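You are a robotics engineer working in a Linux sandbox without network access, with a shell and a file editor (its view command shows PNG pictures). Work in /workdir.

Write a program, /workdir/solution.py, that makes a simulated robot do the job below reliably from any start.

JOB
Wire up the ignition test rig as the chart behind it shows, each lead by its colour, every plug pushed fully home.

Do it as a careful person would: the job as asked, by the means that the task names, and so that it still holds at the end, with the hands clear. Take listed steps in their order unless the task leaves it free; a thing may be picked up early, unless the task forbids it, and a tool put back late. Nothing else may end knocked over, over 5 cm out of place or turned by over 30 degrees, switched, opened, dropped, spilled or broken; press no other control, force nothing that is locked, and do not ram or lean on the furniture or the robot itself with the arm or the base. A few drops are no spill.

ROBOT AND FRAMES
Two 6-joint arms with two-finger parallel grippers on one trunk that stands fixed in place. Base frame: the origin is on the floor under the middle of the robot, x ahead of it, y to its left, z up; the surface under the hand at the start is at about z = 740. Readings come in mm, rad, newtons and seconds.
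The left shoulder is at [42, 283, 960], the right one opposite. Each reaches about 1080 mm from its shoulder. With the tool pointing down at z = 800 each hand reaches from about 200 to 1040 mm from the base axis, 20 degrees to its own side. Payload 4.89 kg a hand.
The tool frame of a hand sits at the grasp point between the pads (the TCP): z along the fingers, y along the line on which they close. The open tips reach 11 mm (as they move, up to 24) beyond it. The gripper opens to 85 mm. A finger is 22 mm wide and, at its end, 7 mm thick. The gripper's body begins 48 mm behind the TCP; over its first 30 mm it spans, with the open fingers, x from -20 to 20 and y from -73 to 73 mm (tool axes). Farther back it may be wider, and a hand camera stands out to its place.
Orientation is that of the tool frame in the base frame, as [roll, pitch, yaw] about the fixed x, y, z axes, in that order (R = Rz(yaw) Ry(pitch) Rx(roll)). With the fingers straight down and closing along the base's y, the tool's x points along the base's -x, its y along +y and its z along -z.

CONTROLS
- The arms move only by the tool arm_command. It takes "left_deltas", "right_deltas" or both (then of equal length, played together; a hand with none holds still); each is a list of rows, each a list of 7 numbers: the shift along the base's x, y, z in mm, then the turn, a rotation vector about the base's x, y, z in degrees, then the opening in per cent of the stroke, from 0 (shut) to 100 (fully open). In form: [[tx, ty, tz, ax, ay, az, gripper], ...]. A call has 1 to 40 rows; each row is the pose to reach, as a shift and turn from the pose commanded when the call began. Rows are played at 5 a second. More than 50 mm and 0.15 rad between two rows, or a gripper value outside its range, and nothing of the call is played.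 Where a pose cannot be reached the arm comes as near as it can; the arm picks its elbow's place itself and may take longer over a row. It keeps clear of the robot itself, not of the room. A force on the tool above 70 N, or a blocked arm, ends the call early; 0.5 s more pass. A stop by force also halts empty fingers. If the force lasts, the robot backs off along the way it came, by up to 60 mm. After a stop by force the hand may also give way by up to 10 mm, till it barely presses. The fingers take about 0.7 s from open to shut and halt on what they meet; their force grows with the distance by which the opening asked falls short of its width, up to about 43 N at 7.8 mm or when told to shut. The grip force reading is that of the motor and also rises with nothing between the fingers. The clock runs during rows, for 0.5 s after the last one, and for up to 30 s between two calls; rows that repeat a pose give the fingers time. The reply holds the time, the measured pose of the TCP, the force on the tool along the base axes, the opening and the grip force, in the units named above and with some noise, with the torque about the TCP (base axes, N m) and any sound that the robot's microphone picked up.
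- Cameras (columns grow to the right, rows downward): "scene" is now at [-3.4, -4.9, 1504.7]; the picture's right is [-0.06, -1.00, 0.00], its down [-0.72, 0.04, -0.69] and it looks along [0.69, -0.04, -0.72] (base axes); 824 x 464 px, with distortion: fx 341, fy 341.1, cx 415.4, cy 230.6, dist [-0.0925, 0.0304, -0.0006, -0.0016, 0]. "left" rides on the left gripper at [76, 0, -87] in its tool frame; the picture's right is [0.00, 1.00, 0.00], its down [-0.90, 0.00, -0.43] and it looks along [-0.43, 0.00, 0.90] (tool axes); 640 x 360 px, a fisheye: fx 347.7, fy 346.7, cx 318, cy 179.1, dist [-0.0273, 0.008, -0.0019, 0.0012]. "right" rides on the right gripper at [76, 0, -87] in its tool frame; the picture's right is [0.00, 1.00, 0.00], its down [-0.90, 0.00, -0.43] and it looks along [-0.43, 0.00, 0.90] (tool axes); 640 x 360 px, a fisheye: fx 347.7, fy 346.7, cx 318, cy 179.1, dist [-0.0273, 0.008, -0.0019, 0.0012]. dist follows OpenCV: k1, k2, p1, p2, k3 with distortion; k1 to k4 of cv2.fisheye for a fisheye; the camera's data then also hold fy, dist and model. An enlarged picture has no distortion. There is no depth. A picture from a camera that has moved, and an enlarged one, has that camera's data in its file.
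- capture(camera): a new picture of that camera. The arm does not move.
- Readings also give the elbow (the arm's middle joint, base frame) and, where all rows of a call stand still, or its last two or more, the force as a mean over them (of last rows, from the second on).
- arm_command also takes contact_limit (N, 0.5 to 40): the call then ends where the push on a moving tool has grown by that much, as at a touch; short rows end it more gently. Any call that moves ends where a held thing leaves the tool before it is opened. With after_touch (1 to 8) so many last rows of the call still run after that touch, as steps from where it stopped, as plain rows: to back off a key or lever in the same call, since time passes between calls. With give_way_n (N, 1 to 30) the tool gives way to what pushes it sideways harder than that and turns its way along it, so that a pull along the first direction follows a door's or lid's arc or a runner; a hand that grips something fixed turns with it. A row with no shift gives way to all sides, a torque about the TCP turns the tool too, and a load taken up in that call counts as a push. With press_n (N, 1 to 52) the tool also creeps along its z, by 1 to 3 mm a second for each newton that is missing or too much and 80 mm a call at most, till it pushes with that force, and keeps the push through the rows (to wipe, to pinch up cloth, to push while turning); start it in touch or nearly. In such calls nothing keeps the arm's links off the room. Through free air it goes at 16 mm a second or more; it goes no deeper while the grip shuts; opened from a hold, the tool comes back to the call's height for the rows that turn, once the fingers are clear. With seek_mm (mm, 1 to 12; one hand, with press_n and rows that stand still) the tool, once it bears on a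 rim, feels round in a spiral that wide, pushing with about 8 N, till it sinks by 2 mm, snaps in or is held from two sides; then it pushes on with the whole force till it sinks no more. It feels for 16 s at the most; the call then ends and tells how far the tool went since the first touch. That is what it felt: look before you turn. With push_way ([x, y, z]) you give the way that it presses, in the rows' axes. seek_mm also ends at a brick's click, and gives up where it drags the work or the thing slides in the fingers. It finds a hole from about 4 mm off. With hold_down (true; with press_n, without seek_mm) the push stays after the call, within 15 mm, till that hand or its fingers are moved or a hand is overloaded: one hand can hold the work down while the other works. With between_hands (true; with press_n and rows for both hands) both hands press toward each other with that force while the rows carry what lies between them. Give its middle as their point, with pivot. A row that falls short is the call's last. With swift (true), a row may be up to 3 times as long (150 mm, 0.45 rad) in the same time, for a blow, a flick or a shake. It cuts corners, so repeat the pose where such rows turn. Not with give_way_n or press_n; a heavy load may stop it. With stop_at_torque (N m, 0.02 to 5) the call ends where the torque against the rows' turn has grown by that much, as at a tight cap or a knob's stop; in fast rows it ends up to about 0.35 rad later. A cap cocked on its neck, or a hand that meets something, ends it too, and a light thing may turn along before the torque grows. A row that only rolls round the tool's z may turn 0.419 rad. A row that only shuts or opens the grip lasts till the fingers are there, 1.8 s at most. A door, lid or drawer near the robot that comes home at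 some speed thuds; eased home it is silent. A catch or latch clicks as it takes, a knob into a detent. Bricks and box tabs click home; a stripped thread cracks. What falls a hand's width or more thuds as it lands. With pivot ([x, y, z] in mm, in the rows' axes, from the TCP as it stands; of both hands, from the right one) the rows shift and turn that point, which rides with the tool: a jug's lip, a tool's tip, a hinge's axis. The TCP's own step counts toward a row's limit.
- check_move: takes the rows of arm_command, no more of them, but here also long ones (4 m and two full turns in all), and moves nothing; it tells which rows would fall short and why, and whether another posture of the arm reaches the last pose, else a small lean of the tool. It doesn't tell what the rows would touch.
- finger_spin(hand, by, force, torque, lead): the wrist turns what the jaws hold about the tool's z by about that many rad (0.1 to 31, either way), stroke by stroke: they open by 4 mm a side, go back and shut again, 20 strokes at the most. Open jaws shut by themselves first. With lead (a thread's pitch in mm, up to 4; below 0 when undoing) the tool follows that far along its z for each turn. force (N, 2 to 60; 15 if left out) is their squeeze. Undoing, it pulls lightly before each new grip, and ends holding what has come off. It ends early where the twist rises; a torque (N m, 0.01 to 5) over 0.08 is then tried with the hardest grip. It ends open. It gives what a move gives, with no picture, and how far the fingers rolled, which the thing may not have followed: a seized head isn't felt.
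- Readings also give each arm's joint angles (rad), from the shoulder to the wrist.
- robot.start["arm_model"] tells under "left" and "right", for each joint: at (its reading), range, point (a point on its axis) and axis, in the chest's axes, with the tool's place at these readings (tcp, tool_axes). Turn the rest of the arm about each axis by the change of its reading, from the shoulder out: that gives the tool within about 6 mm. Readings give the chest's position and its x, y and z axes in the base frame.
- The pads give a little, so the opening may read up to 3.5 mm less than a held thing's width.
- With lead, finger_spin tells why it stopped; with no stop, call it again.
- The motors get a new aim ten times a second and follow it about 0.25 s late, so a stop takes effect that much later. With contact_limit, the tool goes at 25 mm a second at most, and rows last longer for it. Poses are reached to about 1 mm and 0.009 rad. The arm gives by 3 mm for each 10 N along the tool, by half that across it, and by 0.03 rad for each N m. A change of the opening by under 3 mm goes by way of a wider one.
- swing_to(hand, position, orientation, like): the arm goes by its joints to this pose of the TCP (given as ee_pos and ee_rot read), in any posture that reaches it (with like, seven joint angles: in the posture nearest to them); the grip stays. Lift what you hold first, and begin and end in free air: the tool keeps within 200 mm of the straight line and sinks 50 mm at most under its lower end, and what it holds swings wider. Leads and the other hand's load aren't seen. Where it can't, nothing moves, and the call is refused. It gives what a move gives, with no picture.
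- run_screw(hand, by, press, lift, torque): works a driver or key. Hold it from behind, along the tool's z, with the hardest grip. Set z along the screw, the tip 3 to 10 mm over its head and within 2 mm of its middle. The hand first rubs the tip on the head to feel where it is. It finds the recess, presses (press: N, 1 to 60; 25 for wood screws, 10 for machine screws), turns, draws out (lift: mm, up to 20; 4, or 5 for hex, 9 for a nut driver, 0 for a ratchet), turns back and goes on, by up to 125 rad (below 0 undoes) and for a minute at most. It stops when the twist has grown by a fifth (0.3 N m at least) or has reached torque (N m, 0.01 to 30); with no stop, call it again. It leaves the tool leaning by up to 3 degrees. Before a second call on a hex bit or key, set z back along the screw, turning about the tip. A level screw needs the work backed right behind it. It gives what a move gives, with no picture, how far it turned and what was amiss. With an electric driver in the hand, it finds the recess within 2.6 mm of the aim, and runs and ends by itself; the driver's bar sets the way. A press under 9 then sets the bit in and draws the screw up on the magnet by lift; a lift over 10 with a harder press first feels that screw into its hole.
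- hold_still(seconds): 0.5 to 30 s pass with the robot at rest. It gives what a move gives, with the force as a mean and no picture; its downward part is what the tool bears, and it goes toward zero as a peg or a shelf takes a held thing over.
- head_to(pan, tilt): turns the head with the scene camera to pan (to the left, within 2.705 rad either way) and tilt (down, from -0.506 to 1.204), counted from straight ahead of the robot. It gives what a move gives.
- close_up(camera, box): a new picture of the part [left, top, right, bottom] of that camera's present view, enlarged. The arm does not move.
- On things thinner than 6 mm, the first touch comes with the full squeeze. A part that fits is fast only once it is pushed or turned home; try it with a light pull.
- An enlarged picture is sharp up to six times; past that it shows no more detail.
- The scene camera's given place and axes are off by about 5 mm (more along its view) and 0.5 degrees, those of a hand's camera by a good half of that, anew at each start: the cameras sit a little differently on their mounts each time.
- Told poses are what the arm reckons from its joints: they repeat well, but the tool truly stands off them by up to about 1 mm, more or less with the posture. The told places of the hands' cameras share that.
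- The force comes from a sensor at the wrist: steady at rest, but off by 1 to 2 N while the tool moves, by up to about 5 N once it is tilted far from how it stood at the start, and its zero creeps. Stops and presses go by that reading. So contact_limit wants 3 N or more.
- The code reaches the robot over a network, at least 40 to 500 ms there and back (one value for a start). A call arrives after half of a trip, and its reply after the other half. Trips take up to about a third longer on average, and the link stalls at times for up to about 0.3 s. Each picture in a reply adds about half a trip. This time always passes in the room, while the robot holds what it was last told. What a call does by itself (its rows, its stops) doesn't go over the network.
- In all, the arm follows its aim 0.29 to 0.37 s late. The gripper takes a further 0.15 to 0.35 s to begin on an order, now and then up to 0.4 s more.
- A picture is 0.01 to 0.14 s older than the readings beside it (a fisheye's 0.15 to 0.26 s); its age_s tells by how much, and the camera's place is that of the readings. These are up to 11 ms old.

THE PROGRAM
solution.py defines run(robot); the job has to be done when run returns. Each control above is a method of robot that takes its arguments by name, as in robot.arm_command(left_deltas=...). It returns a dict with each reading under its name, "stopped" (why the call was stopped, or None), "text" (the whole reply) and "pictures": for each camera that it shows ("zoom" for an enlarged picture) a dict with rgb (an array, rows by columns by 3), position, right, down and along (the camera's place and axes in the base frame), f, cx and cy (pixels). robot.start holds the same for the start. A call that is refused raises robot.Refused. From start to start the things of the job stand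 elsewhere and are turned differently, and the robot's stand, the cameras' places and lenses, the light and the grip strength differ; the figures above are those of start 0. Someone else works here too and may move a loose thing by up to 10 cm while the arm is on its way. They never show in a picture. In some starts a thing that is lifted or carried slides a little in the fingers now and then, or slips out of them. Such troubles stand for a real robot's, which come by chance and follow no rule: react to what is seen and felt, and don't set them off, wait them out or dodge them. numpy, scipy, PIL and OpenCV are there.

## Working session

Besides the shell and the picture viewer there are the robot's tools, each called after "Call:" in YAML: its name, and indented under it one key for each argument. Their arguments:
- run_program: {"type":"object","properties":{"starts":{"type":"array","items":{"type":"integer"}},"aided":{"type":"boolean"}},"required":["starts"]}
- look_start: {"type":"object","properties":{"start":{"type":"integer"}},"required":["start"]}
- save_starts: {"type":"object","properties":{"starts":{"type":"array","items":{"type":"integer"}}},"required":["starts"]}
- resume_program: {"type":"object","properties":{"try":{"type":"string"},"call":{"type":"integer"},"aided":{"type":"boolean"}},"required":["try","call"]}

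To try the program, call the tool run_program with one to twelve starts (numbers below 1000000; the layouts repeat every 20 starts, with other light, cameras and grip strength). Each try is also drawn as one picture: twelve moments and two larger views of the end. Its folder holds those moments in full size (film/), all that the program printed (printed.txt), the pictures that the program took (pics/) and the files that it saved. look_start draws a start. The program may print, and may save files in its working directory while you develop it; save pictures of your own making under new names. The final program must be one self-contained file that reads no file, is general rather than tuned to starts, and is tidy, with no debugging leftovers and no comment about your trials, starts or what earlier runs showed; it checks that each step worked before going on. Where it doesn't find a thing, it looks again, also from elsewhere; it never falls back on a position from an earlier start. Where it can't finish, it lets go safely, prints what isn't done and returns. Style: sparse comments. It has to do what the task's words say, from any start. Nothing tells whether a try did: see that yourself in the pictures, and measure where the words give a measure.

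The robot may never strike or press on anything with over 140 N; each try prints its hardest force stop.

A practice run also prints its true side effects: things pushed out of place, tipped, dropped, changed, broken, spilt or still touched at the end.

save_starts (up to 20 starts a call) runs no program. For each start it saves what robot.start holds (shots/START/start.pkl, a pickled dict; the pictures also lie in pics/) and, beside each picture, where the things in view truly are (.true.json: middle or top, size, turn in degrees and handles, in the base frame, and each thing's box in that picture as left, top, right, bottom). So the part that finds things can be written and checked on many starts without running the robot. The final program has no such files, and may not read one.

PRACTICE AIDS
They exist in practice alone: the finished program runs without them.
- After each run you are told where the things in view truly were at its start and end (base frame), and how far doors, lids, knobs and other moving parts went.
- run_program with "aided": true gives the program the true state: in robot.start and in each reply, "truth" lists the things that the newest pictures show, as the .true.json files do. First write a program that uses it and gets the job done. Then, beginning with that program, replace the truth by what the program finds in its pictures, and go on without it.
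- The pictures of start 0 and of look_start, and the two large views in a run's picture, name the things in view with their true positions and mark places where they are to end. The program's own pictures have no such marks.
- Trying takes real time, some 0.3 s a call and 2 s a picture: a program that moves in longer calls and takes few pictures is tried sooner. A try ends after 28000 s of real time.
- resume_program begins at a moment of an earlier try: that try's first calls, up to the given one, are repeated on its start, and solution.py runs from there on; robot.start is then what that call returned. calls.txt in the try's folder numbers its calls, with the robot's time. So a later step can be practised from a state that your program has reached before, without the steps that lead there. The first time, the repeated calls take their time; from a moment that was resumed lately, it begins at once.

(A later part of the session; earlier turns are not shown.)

Call:
run_program:
  starts: [0,2,13,18]

```text
start 0: the program ran to its end; ended at 623 s after 395 calls; force stops 0; side effects: none; picture: runs/006_start0/film.png
truly, at the start (base frame, mm): red lead middle [639.0, 76.0, 744.0]; red plug middle [729.0, 153.0, 746.0], turned -65.0 degrees; red plug middle [756.0, 103.0, 746.0], turned -63.0 degrees; blue lead middle [628.0, 307.0, 743.0]; blue plug middle [746.0, 274.0, 746.0], turned -125.0 degrees; blue plug middle [714.0, 228.0, 746.0], turned -125.0 degrees; green lead middle [596.0, 46.0, 743.0]; green plug middle [714.0, 28.0, 747.0], turned -112.0 degrees; green plug middle [692.0, -24.0, 746.0], turned -112.0 degrees; yellow lead middle [637.0, -291.0, 743.0]; yellow plug middle [732.0, -220.0, 746.0], turned -67.0 degrees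; yellow plug middle [754.0, -271.0, 746.0], turned -67.0 degrees; white lead middle [637.0, -109.0, 743.0]; white plug middle [754.0, -90.0, 746.0], turned -94.0 degrees; white plug middle [750.0, -145.0, 746.0], turned -94.0 degrees; black grommet middle [625.0, 393.0, 760.0], turned 90.0 degrees
truly, at the end (base frame, mm): red lead middle [719.0, 166.0, 772.0]; red plug middle [799.0, 225.0, 785.0], turned -90.0 degrees; red plug middle [798.0, 45.0, 785.0], turned -91.0 degrees; blue lead middle [703.0, 116.0, 764.0]; blue plug middle [796.0, 185.0, 785.0], turned -90.0 degrees; blue plug middle [799.0, 85.0, 785.0], turned -90.0 degrees; green lead middle [668.0, 67.0, 754.0]; green plug middle [706.0, 148.0, 750.0], turned -132.0 degrees; green plug middle [799.0, -35.0, 785.0], turned -90.0 degrees; yellow lead middle [697.0, -110.0, 767.0]; yellow plug middle [799.0, 5.0, 785.0], turned -90.0 degrees; yellow plug middle [799.0, -225.0, 785.0], turned -90.0 degrees; white lead middle [686.0, -113.0, 762.0]; white plug middle [799.0, -75.0, 785.0], turned -90.0 degrees; white plug middle [799.0, -145.0, 785.0], turned -90.0 degrees; black grommet middle [625.0, 393.0, 760.0], turned 90.0 degrees
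0
   off aim [2.3 0.5 1.3] [-0.2  0.   0.2]
   fit green [-87.6 126.6   7.1] -40.2 9.8 0.63
   fit green [-88.8 125.6  10.5] -27.6 -18.5 0.92
   grasp {'cost': 4.3, 'room': 0.0, 'start': 32.0, 'shift': 0.0, 'turn': 0.0, 'opening': 24.0, 'lean': 6.0, 'leave': -28.0, 'yaw': -27.6}
   refit [ 0.6 -0.2 -0.2] -0.4 1.0
   refit [-1.5 -3.3 -0.1] 2.5 0.1
   off aim [2.  1.8 1.3] [ 1.3 -3.1 -1.2]
   FAILED
   off aim [ 2.6 -0.1  0.7] [0.1 0.6 0.2]
survey [('g', -102.0, 118.0, -48, 0.78)]
job green C left 6.47 pic 106
   off aim [2.6 0.6 1. ] [0.4 0.6 0.2]
   fit green [-103.6  120.7    9.2] -49.3 3.7 0.77
   grasp {'cost': 4.9, 'room': 0.0, 'start': 44.0, 'shift': 2.0, 'turn': 0.0, 'opening': 22.0, 'lean': 6.0, 'leave': -28.0, 'yaw': -49.3}
   refit [ 0.1 -1.7  0.1] 9.4 0.96
   stop: stopped in row 13 (left hand): the force on the tool changed by as much as was asked; the commanded pose now l [736.8 101.2 770.8] [1.5 0.  2.6]
   refit [-12.7  10.5  -1.1] -6.7 0.46
   width 13.5 [ 0.62 -0.31  0.29]
   hold 112 [-7.3  2.2 -0.4] pitch 1.9 2.5 score 0.29 snag 1.0
   lay down at [-154.  126.    7.]
   stop: stopped in row 3 (left hand): the force on the tool changed by as much as was asked; the commanded pose now li [670.3 156.4 772.1] [ 2.3 -0.4  0.4]
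   stop: stopped in row 1 (left hand): the force on the tool changed by as much as was asked; the commanded pose now li [671.1 156.4 769.4] [ 2.  -0.2  0.6]
   FAILED
survey [('g', -115.0, 144.0, -54, 0.82)]
job green C left 3.23 pic 113
   fit green [-115.3  145.4    7.5] -55.1 1.2 0.66
   grasp {'cost': 2.4, 'room': 2.1, 'start': 36.0, 'shift': 2.0, 'turn': 0.0, 'opening': 22.0, 'lean': 6.0, 'leave': -28.0, 'yaw': -55.1}
   refit [-0.4 -1.5  0. ] 9.3 0.87
   refit [-3.4  7.8 -0.2] -2.1 0.41
   FAILED
survey [('g', -107.0, 145.0, -48, 0.84)]
job green C left 4.62 pic 119
   fit green [-105.1  143.5    7. ] -50.7 6.3 0.66
   grasp {'cost': 1.7, 'room': 4.6, 'start': 32.0, 'shift': 0.0, 'turn': 0.0, 'opening': 19.0, 'lean': 6.0, 'leave': 32.0, 'yaw': -50.7}
   refit [-0.7 -1.7  0.1] 11.7 0.89
   refit [-5.2  8.1 -1. ] -2.7 0.44
   FAILED
seat A [ 0.2  0.1 -0. ] 1.0
seat B [-3.  -0.2 -0.1] 1.0
seat C [0. 0. 0.] 0.0
seat 1 [0.2 0.3 0.1] 1.0
seat 2 [0.  0.3 0.1] 1.0
seat 3 [ 0.3 -0.3  0.4] 0.85
seat 3 [1.1 0.1 0.5] 0.68
seat 4 [0.8 0.  0. ] 1.0
seat 5 [2.8 0.1 0.4] 0.94
   off aim [ 0.4 -2.2  1.3] [ 0.1 -1.6  0.6]
seat S [-0.1  0.   0.2] 1.0
seat K [ 0.4  0.3 -0.1] 1.0
   off aim [ 1.  -2.6  1.8] [-0.2 -1.6 -0.4]
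open: ['C']

start 2: the program ran to its end; ended at 506 s after 266 calls; force stops 0; side effects: none; picture: runs/006_start2/film.png
truly, at the start (base frame, mm): red lead middle [625.0, 163.0, 743.0]; red plug middle [744.0, 178.0, 746.0], turned -96.0 degrees; red plug middle [737.0, 123.0, 746.0], turned -96.0 degrees; blue lead middle [566.0, 276.0, 743.0]; blue plug middle [685.0, 287.0, 746.0], turned -99.0 degrees; blue plug middle [677.0, 232.0, 746.0], turned -99.0 degrees; green lead middle [648.0, 32.0, 743.0]; green plug middle [762.0, 51.0, 746.0], turned -88.0 degrees; green plug middle [764.0, -5.0, 746.0], turned -88.0 degrees; yellow lead middle [563.0, -164.0, 743.0]; yellow plug middle [681.0, -175.0, 746.0], turned -109.0 degrees; yellow plug middle [663.0, -228.0, 746.0], turned -109.0 degrees; white lead middle [574.0, -39.0, 743.0]; white plug middle [691.0, -22.0, 746.0], turned -95.0 degrees; white plug middle [687.0, -77.0, 746.0], turned -95.0 degrees; black grommet middle [625.0, 443.0, 760.0], turned 90.0 degrees
truly, at the end (base frame, mm): red lead middle [690.0, 182.0, 764.0]; red plug middle [799.0, 275.0, 785.0], turned -90.0 degrees; red plug middle [799.0, 95.0, 785.0], turned -90.0 degrees; blue lead middle [687.0, 191.0, 761.0]; blue plug middle [799.0, 235.0, 785.0], turned -90.0 degrees; blue plug middle [799.0, 135.0, 785.0], turned -90.0 degrees; green lead middle [692.0, 112.0, 764.0]; green plug middle [799.0, 195.0, 785.0], turned -90.0 degrees; green plug middle [799.0, 15.0, 785.0], turned -90.0 degrees; yellow lead middle [697.0, -61.0, 767.0]; yellow plug middle [799.0, 55.0, 785.0], turned -89.0 degrees; yellow plug middle [799.0, -175.0, 785.0], turned -90.0 degrees; white lead middle [686.0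, -63.0, 762.0]; white plug middle [799.0, -25.0, 785.0], turned -90.0 degrees; white plug middle [799.0, -95.0, 785.0], turned -90.0 degrees; black grommet middle [625.0, 443.0, 760.0], turned 90.0 degrees
ed by as much as was asked; the commanded pose now l [791.3 194.9 806.6] [-1.9  0.4 -0.4]
   push [-0.   0.7 -0.2] [-1.7  0.1 -0.3] True 11.9
survey [('g', -48.0, -59.0, -36, 0.99), ('y', -90.0, -203.0, -6, 0.98), ('w', -118.0, -74.0, 6, 0.98)]
job green 4 left 0.15 pic 57
   fit green [-48.9 -58.2   6.1] -32.5 0.4 0.99
   grasp {'cost': 0.0, 'room': 16.4, 'start': 0.0, 'shift': 0.0, 'turn': 0.0, 'opening': 24.0, 'lean': 6.0, 'leave': 0.0, 'yaw': -32.5}
   refit [-0.1 -0.1 -0. ] 0.1 1.0
   width 11.9 [ 0.28  0.07 -0.29]
   hold 62 [ 1.2 -0.7 -1.2] pitch 0.2 2.2 score 0.58 snag 0.0
   hold 63 [ 1.8 -0.5 -1.4] pitch 0.5 3.4 score 0.59 snag 0.0
   stop: stopped in row 14 (left hand): the force on the tool changed by as much as was asked; the commanded pose now l [791.4  14.8 807.2] [-1.4  1.4 -0.4]
   push [ 0.3  0.5 -0.2] [-1.5  0.8 -0.1] True 11.9
survey [('y', -91.0, -203.0, -6, 0.98), ('w', -118.0, -74.0, 6, 0.98)]
job white 5 right 0.17 pic 64
   fit white [-119.6  -73.1    6.5] 7.4 -0.1 0.95
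   grasp {'cost': 0.0, 'room': 16.4, 'start': 0.0, 'shift': 0.0, 'turn': 0.0, 'opening': 24.0, 'lean': 6.0, 'leave': 0.0, 'yaw': 7.4}
   refit [-0.3  0.2 -0. ] -0.1 0.94
   width 12.4 [-0.4  -0.87 -0.01]
   hold 69 [ 1.  -0.2 -1. ] pitch -0.1 -0.9 score 0.65 snag 0.0
   hold 70 [ 2.  -0.4 -1.2] pitch 0.4 -1.0 score 0.41 snag 0.0
   stop: stopped in row 14 (right hand): the force on the tool changed by as much as was asked; the commanded pose now  [790.3 -25.  805.6] [-2.   2.1 -0.6]
   push [-0.1  0.4  0.4] [-1.5  3.  -0.6] True 11.9
survey [('y', -91.0, -204.0, -6, 1.0)]
job yellow 3 left 0.83 pic 71
   fit yellow [ -91.  -203.6    6.1] -5.2 0.4 0.91
   grasp {'cost': 0.0, 'room': 13.5, 'start': 0.0, 'shift': 0.0, 'turn': 0.0, 'opening': 24.0, 'lean': 6.0, 'leave': 0.0, 'yaw': -5.2}
   refit [-0.4 -0.4 -0. ] -0.0 1.0
   width 11.9 [0.12 0.27 0.06]
   hold 76 [ 4.7 -0.8 -2.9] pitch 0.2 9.8 score 1.0 snag 0.0
   hold 77 [ 5.8 -0.8 -3.5] pitch 0.6 11.6 score 1.0 snag 0.0
   stop: stopped in row 14 (left hand): the force on the tool changed by as much as was asked; the commanded pose now l [790.6  54.3 807.3] [-1.5  2.3  0.4]
   push [-0.3  0.  -0.4] [-1.7  2.   0.4] True 11.9
seat A [ 0.6  0.1 -0. ] 1.0
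seat B [0.8 0.  0.1] 1.0
seat C [ 0.4 -0.1 -0.2] 1.0
seat 1 [0.5 0.3 0.1] 1.0
seat 2 [0.4 0.3 0.1] 1.0
seat 3 [ 0.2 -0.3  0.5] 0.88
seat 3 [0.2 0.5 0.5] 0.82
seat 4 [0.  0.4 0. ] 1.0
seat 5 [1.2 0.4 0.2] 0.76
seat S [0.4 0.4 0.1] 0.86
seat K [0.6 0.7 0.1] 1.0
open: []

start 13: the program ran to its end; ended at 527 s after 355 calls; force stops 0; side effects: none; picture: runs/006_start13/film.png
truly, at the start (base frame, mm): red lead middle [549.0, 191.0, 747.0]; red plug middle [664.0, 155.0, 746.0], turned -123.0 degrees; red plug middle [634.0, 108.0, 746.0], turned -123.0 degrees; blue lead middle [458.0, 189.0, 743.0]; blue plug middle [567.0, 237.0, 746.0], turned -80.0 degrees; blue plug middle [577.0, 183.0, 746.0], turned -80.0 degrees; green lead middle [489.0, 34.0, 743.0]; green plug middle [607.0, 46.0, 746.0], turned -98.0 degrees; green plug middle [600.0, -9.0, 746.0], turned -98.0 degrees; yellow lead middle [460.0, -160.0, 743.0]; yellow plug middle [569.0, -207.0, 746.0], turned -127.0 degrees; yellow plug middle [535.0, -252.0, 746.0], turned -127.0 degrees; white lead middle [532.0, -78.0, 743.0]; white plug middle [648.0, -48.0, 746.0], turned -89.0 degrees; white plug middle [648.0, -104.0, 746.0], turned -89.0 degrees; wound bobbin middle [660.0, -420.0, 755.0], turned -90.0 degrees
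truly, at the end (base frame, mm): red lead middle [576.0, 82.0, 754.0]; red plug middle [674.0, 171.0, 746.0], turned -66.0 degrees; red plug middle [699.0, 45.0, 785.0], turned -90.0 degrees; blue lead middle [586.0, 141.0, 762.0]; blue plug middle [699.0, 185.0, 785.0], turned -90.0 degrees; blue plug middle [699.0, 85.0, 785.0], turned -89.0 degrees; green lead middle [590.0, 53.0, 766.0]; green plug middle [699.0, 145.0, 785.0], turned -90.0 degrees; green plug middle [699.0, -35.0, 785.0], turned -90.0 degrees; yellow lead middle [596.0, -111.0, 771.0]; yellow plug middle [699.0, 5.0, 785.0], turned -90.0 degrees; yellow plug middle [699.0, -225.0, 785.0], turned -90.0 degrees; white lead middle [586.0, -107.0, 762.0]; white plug middle [699.0, -75.0, 785.0], turned -90.0 degrees; white plug middle [699.0, -145.0, 785.0], turned -90.0 degrees; black grommet middle [525.0, 393.0, 760.0], turned 90.0 degrees
.0, 172.0, 36, 0.87), ('b', -111.0, 90.0, -60, 0.85)]
job blue 1 left 0.32 pic 77
   fit blue [-110.6   92.     5.2] -59.9 -0.9 0.95
   grasp {'cost': 0.1, 'room': 4.4, 'start': 0.0, 'shift': -2.0, 'turn': 0.0, 'opening': 22.0, 'lean': 6.0, 'leave': 0.0, 'yaw': -59.9}
   refit [-0.4 -0.4 -0. ] -0.4 1.0
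   width 12.1 [1.32 1.56 0.55]
   hold 82 [ 2.9 -0.8 -1.4] pitch -0.5 2.7 score 0.85 snag 0.0
   hold 83 [ 0.9 -1.2  0.1] pitch 0.3 3.8 score 0.46 snag 0.0
   stop: stopped in row 8 (left hand): the force on the tool changed by as much as was asked; the commanded pose now li [677.   81.7 806.5] [-2.1  2.3 -0.2]
   push [-15.   -1.9   1. ] [-2.4  0.3 -0.2] False 12.1
   lay down at [-134.   58.    7.]
   FAILED
survey [('r', -28.0, 170.0, 18, 0.99), ('b', -133.0, 52.0, -24, 0.98)]
job blue 1 left 1.39 pic 84
   fit blue [-130.9   51.7    6. ] -20.7 -0.6 1.0
   grasp {'cost': 1.6, 'room': 3.0, 'start': -24.0, 'shift': 0.0, 'turn': 0.0, 'opening': 24.0, 'lean': 6.0, 'leave': -24.0, 'yaw': -20.7}
job red A left 1.47 pic 87
   fit red [-29.6 169.4   6. ] 18.5 0.6 1.0
   refit [-0.1  0.  -0. ] -0.0 1.0
   refit [ 0.9 -3.3 -0. ] -5.5 1.0
   width 12.1 [1.07 2.01 0.09]
   hold 93 [ 7.3 -0.9 -4.3] pitch -0.4 12.1 score 0.82 snag 0.0
   hold 94 [ 6.4 -0.9 -3.6] pitch 0.5 9.7 score 0.75 snag 0.0
   stop: stopped in row 14 (left hand): the force on the tool changed by as much as was asked; the commanded pose now l [690.3  84.5 803.1] [-1.4  2.  -1.1]
   push [-0.7  0.6 -0.8] [-2.1  0.7 -2. ] True 12.1
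survey [('r', -38.0, 165.0, 24, 0.99)]
job red A left 2.98 pic 95
   fit red [-39.1 164.6   6.8] 24.2 -0.6 0.93
survey [('r', -35.0, 166.0, 24, 0.94)]
job red A left 4.48 pic 99
   fit red [-38.9 164.8   6. ] 24.2 -0.2 1.0
survey [('r', -38.0, 165.0, 24, 0.99)]
job red A left 5.98 pic 103
   fit red [-38.9 164.6   6.1] 24.2 -0.2 1.0
survey [('r', -39.0, 165.0, 24, 0.99)]
job red A left 7.48 pic 107
   fit red [-38.7 164.7   6. ] 24.2 -0.1 1.0
survey [('r', -37.0, 165.0, 24, 0.99)]
job red A left 8.98 pic 111
   fit red [-38.8 164.7   6.2] 24.3 0.7 0.99
survey [('r', -38.0, 164.0, 24, 0.99)]
job red A left 10.49 pic 115
   fit red [-38.9 164.6   6.5] 24.2 -0.4 0.99
seat A [0. 0. 0.] 0.0
seat B [ 0.1 -0.1  0.1] 1.0
seat C [-0.1 -0.2 -0.3] 1.0
seat 1 [-0.1 -0.   0.1] 1.0
seat 2 [-0.  -0.1  0. ] 1.0
seat 3 [-0.1 -0.5  0.4] 0.91
seat 3 [0.7 0.1 0.4] 0.79
seat 4 [ 0.5 -0.1 -0. ] 1.0
seat 5 [ 0.9 -0.1  0.1] 0.76
seat S [-0.1 -0.2  0.2] 1.0
seat K [ 0.1  0.3 -0.2] 1.0
open: ['A']

start 18: the program ran to its end; ended at 499 s after 288 calls; force stops 0; side effects: none; picture: runs/006_start18/film.png
truly, at the start (base frame, mm): red lead middle [538.0, 174.0, 743.0]; red plug middle [637.0, 241.0, 746.0], turned -69.0 degrees; red plug middle [656.0, 189.0, 746.0], turned -69.0 degrees; blue lead middle [600.0, 290.0, 743.0]; blue plug middle [715.0, 304.0, 746.0], turned -90.0 degrees; blue plug middle [715.0, 248.0, 746.0], turned -90.0 degrees; green lead middle [590.0, 176.0, 747.0]; green plug middle [700.0, 130.0, 746.0], turned -126.0 degrees; green plug middle [668.0, 85.0, 746.0], turned -126.0 degrees; yellow lead middle [546.0, -133.0, 744.0]; yellow plug middle [665.0, -125.0, 746.0], turned -99.0 degrees; yellow plug middle [656.0, -179.0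, 746.0], turned -100.0 degrees; white lead middle [529.0, -57.0, 744.0]; white plug middle [620.0, 19.0, 746.0], turned -64.0 degrees; white plug middle [645.0, -32.0, 746.0], turned -64.0 degrees; coil bracket middle [585.0, -320.0, 755.0], turned -86.0 degrees
truly, at the end (base frame, mm): red lead middle [612.0, 233.0, 757.0]; red plug middle [748.0, 325.0, 785.0], turned -90.0 degrees; red plug middle [629.0, 66.0, 746.0], turned -174.0 degrees; blue lead middle [637.0, 248.0, 762.0]; blue plug middle [749.0, 285.0, 785.0], turned -90.0 degrees; blue plug middle [749.0, 185.0, 785.0], turned -90.0 degrees; green lead middle [641.0, 154.0, 765.0]; green plug middle [749.0, 245.0, 785.0], turned -90.0 degrees; green plug middle [749.0, 65.0, 785.0], turned -90.0 degrees; yellow lead middle [649.0, -10.0, 763.0]; yellow plug middle [749.0, 105.0, 785.0], turned -90.0 degrees; yellow plug middle [749.0, -125.0, 785.0], turned -90.0 degrees; white lead middle [636.0, -10.0, 762.0]; white plug middle [749.0, 25.0, 785.0], turned -90.0 degrees; white plug middle [749.0, -45.0, 785.0], turned -90.0 degrees; black grommet middle [575.0, 493.0, 760.0], turned 90.0 degrees
 0.1 1.0
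   width 12.5 [-0.02  0.04 -0.08]
   hold 63 [ 4.1  1.1 -3.1] pitch 0.1 6.6 score 1.0 snag 0.0
   hold 64 [ 2.1  0.8 -1.7] pitch 0.5 3.0 score 0.65 snag 0.0
   stop: stopped in row 14 (left hand): the force on the tool changed by as much as was asked; the commanded pose now l [740.8 324.9 806. ] [-0.9 -2.5  0. ]
   push [ 0.7 -0.5 -0.5] [-0.8 -2.6  0.1] True 12.5
survey [('g', -58.0, 29.0, -6, 1.0)]
job green C left 1.67 pic 65
   off aim [-0.5 -2.  -1.7] [ 0.4  0.2 -0.2]
   fit green [-58.   30.    6.2] -6.5 -0.3 0.99
   grasp {'cost': 3.9, 'room': 0.0, 'start': 0.0, 'shift': 0.0, 'turn': 0.0, 'opening': 24.0, 'lean': 6.0, 'leave': -28.0, 'yaw': -6.5}
   refit [-0.2  0.2 -0. ] 0.1 1.0
   width 12.2 [0.6  1.47 0.25]
   hold 70 [ 2.3  0.6 -1.2] pitch -0.2 1.2 score 0.41 snag 1.0
   lay down at [-108.   12.    7.]
   FAILED
survey [('g', -84.0, 22.0, 12, 1.0)]
job green C left 0.39 pic 71
   fit green [-81.4  22.2   5.5] 12.1 1.2 0.97
   grasp {'cost': 0.5, 'room': 8.5, 'start': 0.0, 'shift': -2.0, 'turn': 0.0, 'opening': 22.0, 'lean': 6.0, 'leave': 0.0, 'yaw': 12.1}
   refit [-0.2  0.2  0. ] -0.2 1.0
   width 12.2 [-0.28  0.14  0.36]
   hold 76 [ 2.7  0.7 -1.3] pitch 0.6 5.6 score 0.68 snag 0.0
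   hold 77 [ 1.8  0.5 -0.6] pitch 0.7 3.5 score 0.59 snag 0.0
   stop: stopped in row 7 (left hand): the force on the tool changed by as much as was asked; the commanded pose now li [726.2 247.2 808. ] [-3.5  0.2 -0.3]
   push [-14.9   1.9   0.6] [-3.4  0.4 -0.4] False 12.2
   lay down at [-86. 138.   7.]
   FAILED
survey [('g', -85.0, 138.0, 24, 1.0)]
job green C left 0.01 pic 78
   fit green [-84.3 138.4   5.8] 24.0 -0.5 0.96
   grasp {'cost': 0.0, 'room': 16.4, 'start': 0.0, 'shift': 0.0, 'turn': 0.0, 'opening': 24.0, 'lean': 6.0, 'leave': 0.0, 'yaw': 24.0}
   refit [-0.2  0.  -0. ] 0.0 1.0
   width 12.2 [-0.5   0.06  0.42]
   hold 83 [ 3.2  0.3 -1.8] pitch -0.3 4.6 score 0.74 snag 0.0
   hold 84 [ 2.3  0.4 -1.4] pitch 0.8 3.8 score 0.56 snag 0.0
   stop: stopped in row 14 (left hand): the force on the tool changed by as much as was asked; the commanded pose now l [741.  245.2 805.6] [-3.1  0.1 -0.2]
   push [ 0.4  0.1 -0.7] [-2.3  0.5 -0.5] True 12.2
seat A [-0.1  0.2  0. ] 1.0
seat B [0.5 0.1 0. ] 1.0
seat C [ 0.3  0.1 -0.2] 1.0
seat 1 [ 0.7 -0.2  0.1] 1.0
seat 2 [0. 0. 0.] 0.0
seat 3 [ 0.5 -0.5  0.3] 0.94
seat 3 [0.3 0.3 0.5] 0.85
seat 4 [ 0.2  0.1 -0. ] 0.91
seat 5 [ 0.2 -0.   0.1] 0.76
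seat S [-0.2 -0.2  0.1] 1.0
seat K [ 0.4  0.1 -0.1] 1.0
open: []
```

```bash
cd /workdir; ls runs | tail -4
```

```text
006_start0
006_start13
006_start18
006_start2
```

```bash
cd /workdir; ls; ls src runs; wc -l src/*.py; cat src/10_head.py src/20_rig.py
```

```text
base.py
mont.py
pics
runs
shots
solution.py
src
start0
t1.py
t2.py
t3.py
t4.py
util.py
runs:
002_start0
003_start0
004_start0
005_start1
005_start13
005_start18
005_start19
005_start3
005_start4
005_start6
005_start9
006_start0
006_start13
006_start18
006_start2

src:
10_head.py
20_rig.py
25_chart.py
30_plugs.py
40_grasp.py
50_arm.py
60_task.py
   89 src/10_head.py
   97 src/20_rig.py
   33 src/25_chart.py
  153 src/30_plugs.py
  107 src/40_grasp.py
  130 src/50_arm.py
  317 src/60_task.py
  926 total
"""Wires the ignition test rig as its chart shows, one banana plug at a time.

Lengths are in mm and angles in degrees, in the robot's base frame.
"""
import itertools

import cv2
import numpy as np
from scipy.ndimage import map_coordinates
from scipy.optimize import approx_fprime, least_squares
from scipy.spatial.transform import Rotation

UP = np.array([0.0, 0.0, 1.0])
BENCH_GUESS = 740.0

SOCKETS = "ABC12345SK"
SOCKET_Y = np.array([220.0, 180, 140, 80, 40, 0, -40, -80, -150, -230])
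SOCKET_HEIGHT = 45.0
RING_OUTER, RING_INNER = 8.5, 2.3

PLUG_RADIUS, BODY, PIN, SLEEVE = 6.5, 28.0, 16.0, 10.0
SLEEVE_RADIUS, SLEEVE_TAPER = 3.9, 0.1
FINGER_REACH = 24.0
STROKE = 85.0


class Trouble(Exception):
    pass


def unit(v):
    return v / np.linalg.norm(v, axis=-1, keepdims=True)


def heading(yaw, pitch=0.0):
    yaw, pitch = np.radians([yaw, pitch])
    return np.array([np.cos(yaw) * np.cos(pitch), np.sin(yaw) * np.cos(pitch), np.sin(pitch)])


def yaw_of(v):
    return np.degrees(np.arctan2(v[1], v[0]))


def wrap(angle):
    return (angle + 180.0) % 360.0 - 180.0


def tool_axes(yaw=0.0, lean=0.0):
    """Fingers down, camera trailing the heading `yaw`, finger tips swung forward by `lean`."""
    return Rotation.from_euler("ZY", [yaw, -lean], degrees=True).as_matrix() @ np.diag([-1.0, 1.0, -1.0])


def grid(origin, across, down, us, vs):
    return origin + us[None, :, None] * across + vs[:, None, None] * down


class View:
    """A picture with its camera's pose; `mount` corrects that pose (shift, then turn)."""

    def __init__(self, picture, mount=None):
        self.picture = picture
        self.rgb = picture["rgb"]
        self.f = picture["f"]
        self.centre = np.array([picture["cx"], picture["cy"]])
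        self.axes = np.column_stack([picture[k] for k in ("right", "down", "along")]).astype(float)
        self.position = np.array(picture["position"], float)
        if mount is not None:
            self.position = self.position + self.axes @ mount[:3]
            self.axes = self.axes @ Rotation.from_rotvec(mount[3:], degrees=True).as_matrix()

    def project(self, points):
        local = (points - self.position) @ self.axes
        return local[..., :2] / np.maximum(local[..., 2:], 1.0) * self.f + self.centre

    def rays(self, pixels):
        flat = (pixels - self.centre) / self.f
        return unit(np.concatenate([flat, np.ones_like(flat[..., :1])], -1) @ self.axes.T)

    def sample(self, image, points, outside=0.0):
        pixels = self.project(points).astype(np.float32)
        flat = pixels.reshape(-1, pixels.shape[-2], 2) if pixels.ndim > 2 else pixels[None]
        values = cv2.remap(image, flat, None, cv2.INTER_LINEAR, borderValue=(outside,) * 3)
        return values.reshape(pixels.shape[:-1] + image.shape[2:])

    def sees(self, points, margin=0):
        pixels = self.project(points)
        return np.all((pixels >= margin) & (pixels <= np.array(self.rgb.shape[1::-1]) - 1 - margin), -1)


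class Rig:
    """Frame of the socket row: origin in socket 3, x into the sockets, y along the row."""

    def __init__(self, origin, yaw, roll=0.0):
        self.origin, self.yaw, self.roll = np.array(origin, float), yaw, roll
        self.axes = Rotation.from_euler("ZX", [yaw, roll], degrees=True).as_matrix()
        self.inward, self.along = self.axes[:, 0], self.axes[:, 1]
        self.sockets = self.origin + SOCKET_Y[:, None] * self.along
        self.bench = self.origin[2] - SOCKET_HEIGHT

    def point(self, x, y, height):
        return self.origin + x * self.inward + y * self.along + (height - SOCKET_HEIGHT) * UP

    def local(self, points):
        return (points - self.origin) @ self.axes + SOCKET_HEIGHT * UP


def find_rings(view, rig, half_width, half_height, step, least):
    """Socket rings on the rig's face, as points on that face, best first."""
    us, vs = np.arange(-half_width, half_width, step), np.arange(-half_height, half_height, step)
    face = grid(rig.origin, rig.along, UP, us, vs)
    image = view.sample(view.rgb.min(2).astype(np.float32), face)
    half = int(10.0 / step)
    radius = step * np.hypot(*np.mgrid[-half:half + 1, -half:half + 1])
    edge = max(step, 0.6)
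    ring = np.clip((RING_OUTER - radius) / edge + 0.5, 0, 1) * np.clip((radius - RING_INNER) / edge + 0.5, 0, 1)
    score = cv2.matchTemplate(image, ring.astype(np.float32), cv2.TM_CCOEFF_NORMED)
    score = np.pad(np.nan_to_num(score), half)
    peaks = (score == cv2.dilate(score, np.ones((half, half)))) & (score > least) & view.sees(face, 2)
    found = []
    for row, col in sorted(np.argwhere(peaks), key=lambda p: -score[tuple(p)])[:30]:
        patch = image[row - half:row + half + 1, col - half:col + half + 1]
        if patch.std() < 6 or not view.sees(face[[row - half, row + half], [col - half, col + half]]).all():
            continue
        du, dv = (0.5 * (a - c) / min(a - 2 * b + c, -1e-6)
                  for a, b, c in (score[row, col - 1:col + 2], score[row - 1:row + 2, col]))
        found.append(face[row, col] + step * (du * rig.along + dv * UP))
    return np.array(found).reshape(-1, 3)


def find_rig(view, guess, half_width, half_height, needed):
    """Fits the uneven row of sockets to the rings in one picture."""
    rings = find_rings(view, guess, half_width, half_height, 0.8, 0.55)
    rays = rings - view.position
    level = view.position + rays * (guess.origin[2] - view.position[2]) / rays[:, 2:]
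    spots = level[:, 0] + 1j * level[:, 1]
    best, best_score = None, needed - 1
    for a, b in itertools.permutations(spots, 2):
        for i, j in itertools.combinations(range(len(SOCKETS)), 2):
            pitch = (a - b) / (SOCKET_Y[i] - SOCKET_Y[j])
            if j - i < 3 or abs(abs(pitch) - 1) > 0.08 or pitch.imag < 0.8:
                continue
            gaps = np.abs((a + (SOCKET_Y - SOCKET_Y[i]) * pitch)[:, None] - spots)
            hit = gaps.min(1) < 3.0
            score = hit.sum() - gaps.min(1)[hit].mean() / 3.0
            if score > best_score:
                best, best_score = (SOCKET_Y[hit], spots[gaps.argmin(1)[hit]]), score
    if best is None:
        return None
    pitch, origin = np.polyfit(*best, 1)
    origin = np.array([origin.real, origin.imag, guess.origin[2]])
    return Rig(view.position + (origin - view.position) / abs(pitch), np.degrees(np.angle(pitch)) - 90)


def sight_sockets(view, rig, reach=12.0):
    """Pixels of the free sockets that the picture shows, by socket index."""
    rings = find_rings(view, rig, 260, 26, 0.3, 0.8)
    seen = {}
    for ring in rings:
        gaps = np.linalg.norm(rig.sockets - ring, axis=1)
        if gaps.min() < reach:
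            seen.setdefault(int(gaps.argmin()), view.project(ring))
    return seen


def calibrate(pictures, rig):
    """Solves for the hand camera's true mount and the rig's pose together."""
    state = np.r_[np.zeros(6), rig.origin, rig.yaw, 0.0]
    for reach in (14.0, 4.0):
        sightings = [(p, sight_sockets(View(p, state[:6]), rig, reach)) for p in pictures]
        sightings = [(p, seen) for p, seen in sightings if len(seen) >= 2]
        if len(sightings) < 4:
            return None

        def misses(x):
            sockets = Rig(x[6:9], *x[9:]).sockets
            parts = [(View(p, x[:6]).project(sockets[list(seen)]) - list(seen.values())).ravel()
                     for p, seen in sightings]
            return np.concatenate(parts + [x[:3] / 20, x[3:6] / 2, x[10:]])

        fit = least_squares(misses, state, loss="soft_l1", f_scale=0.5, x_scale="jac")
        state = fit.x
        rig = Rig(state[6:9], *state[9:])
    print('calib', len(sightings), sum(len(s) for _, s in sightings), state.round(2).tolist(), np.abs(fit.fun).mean().round(2))  # DBG
    return (state[:6], rig) if np.median(np.abs(fit.fun)) < 1.0 else None
```

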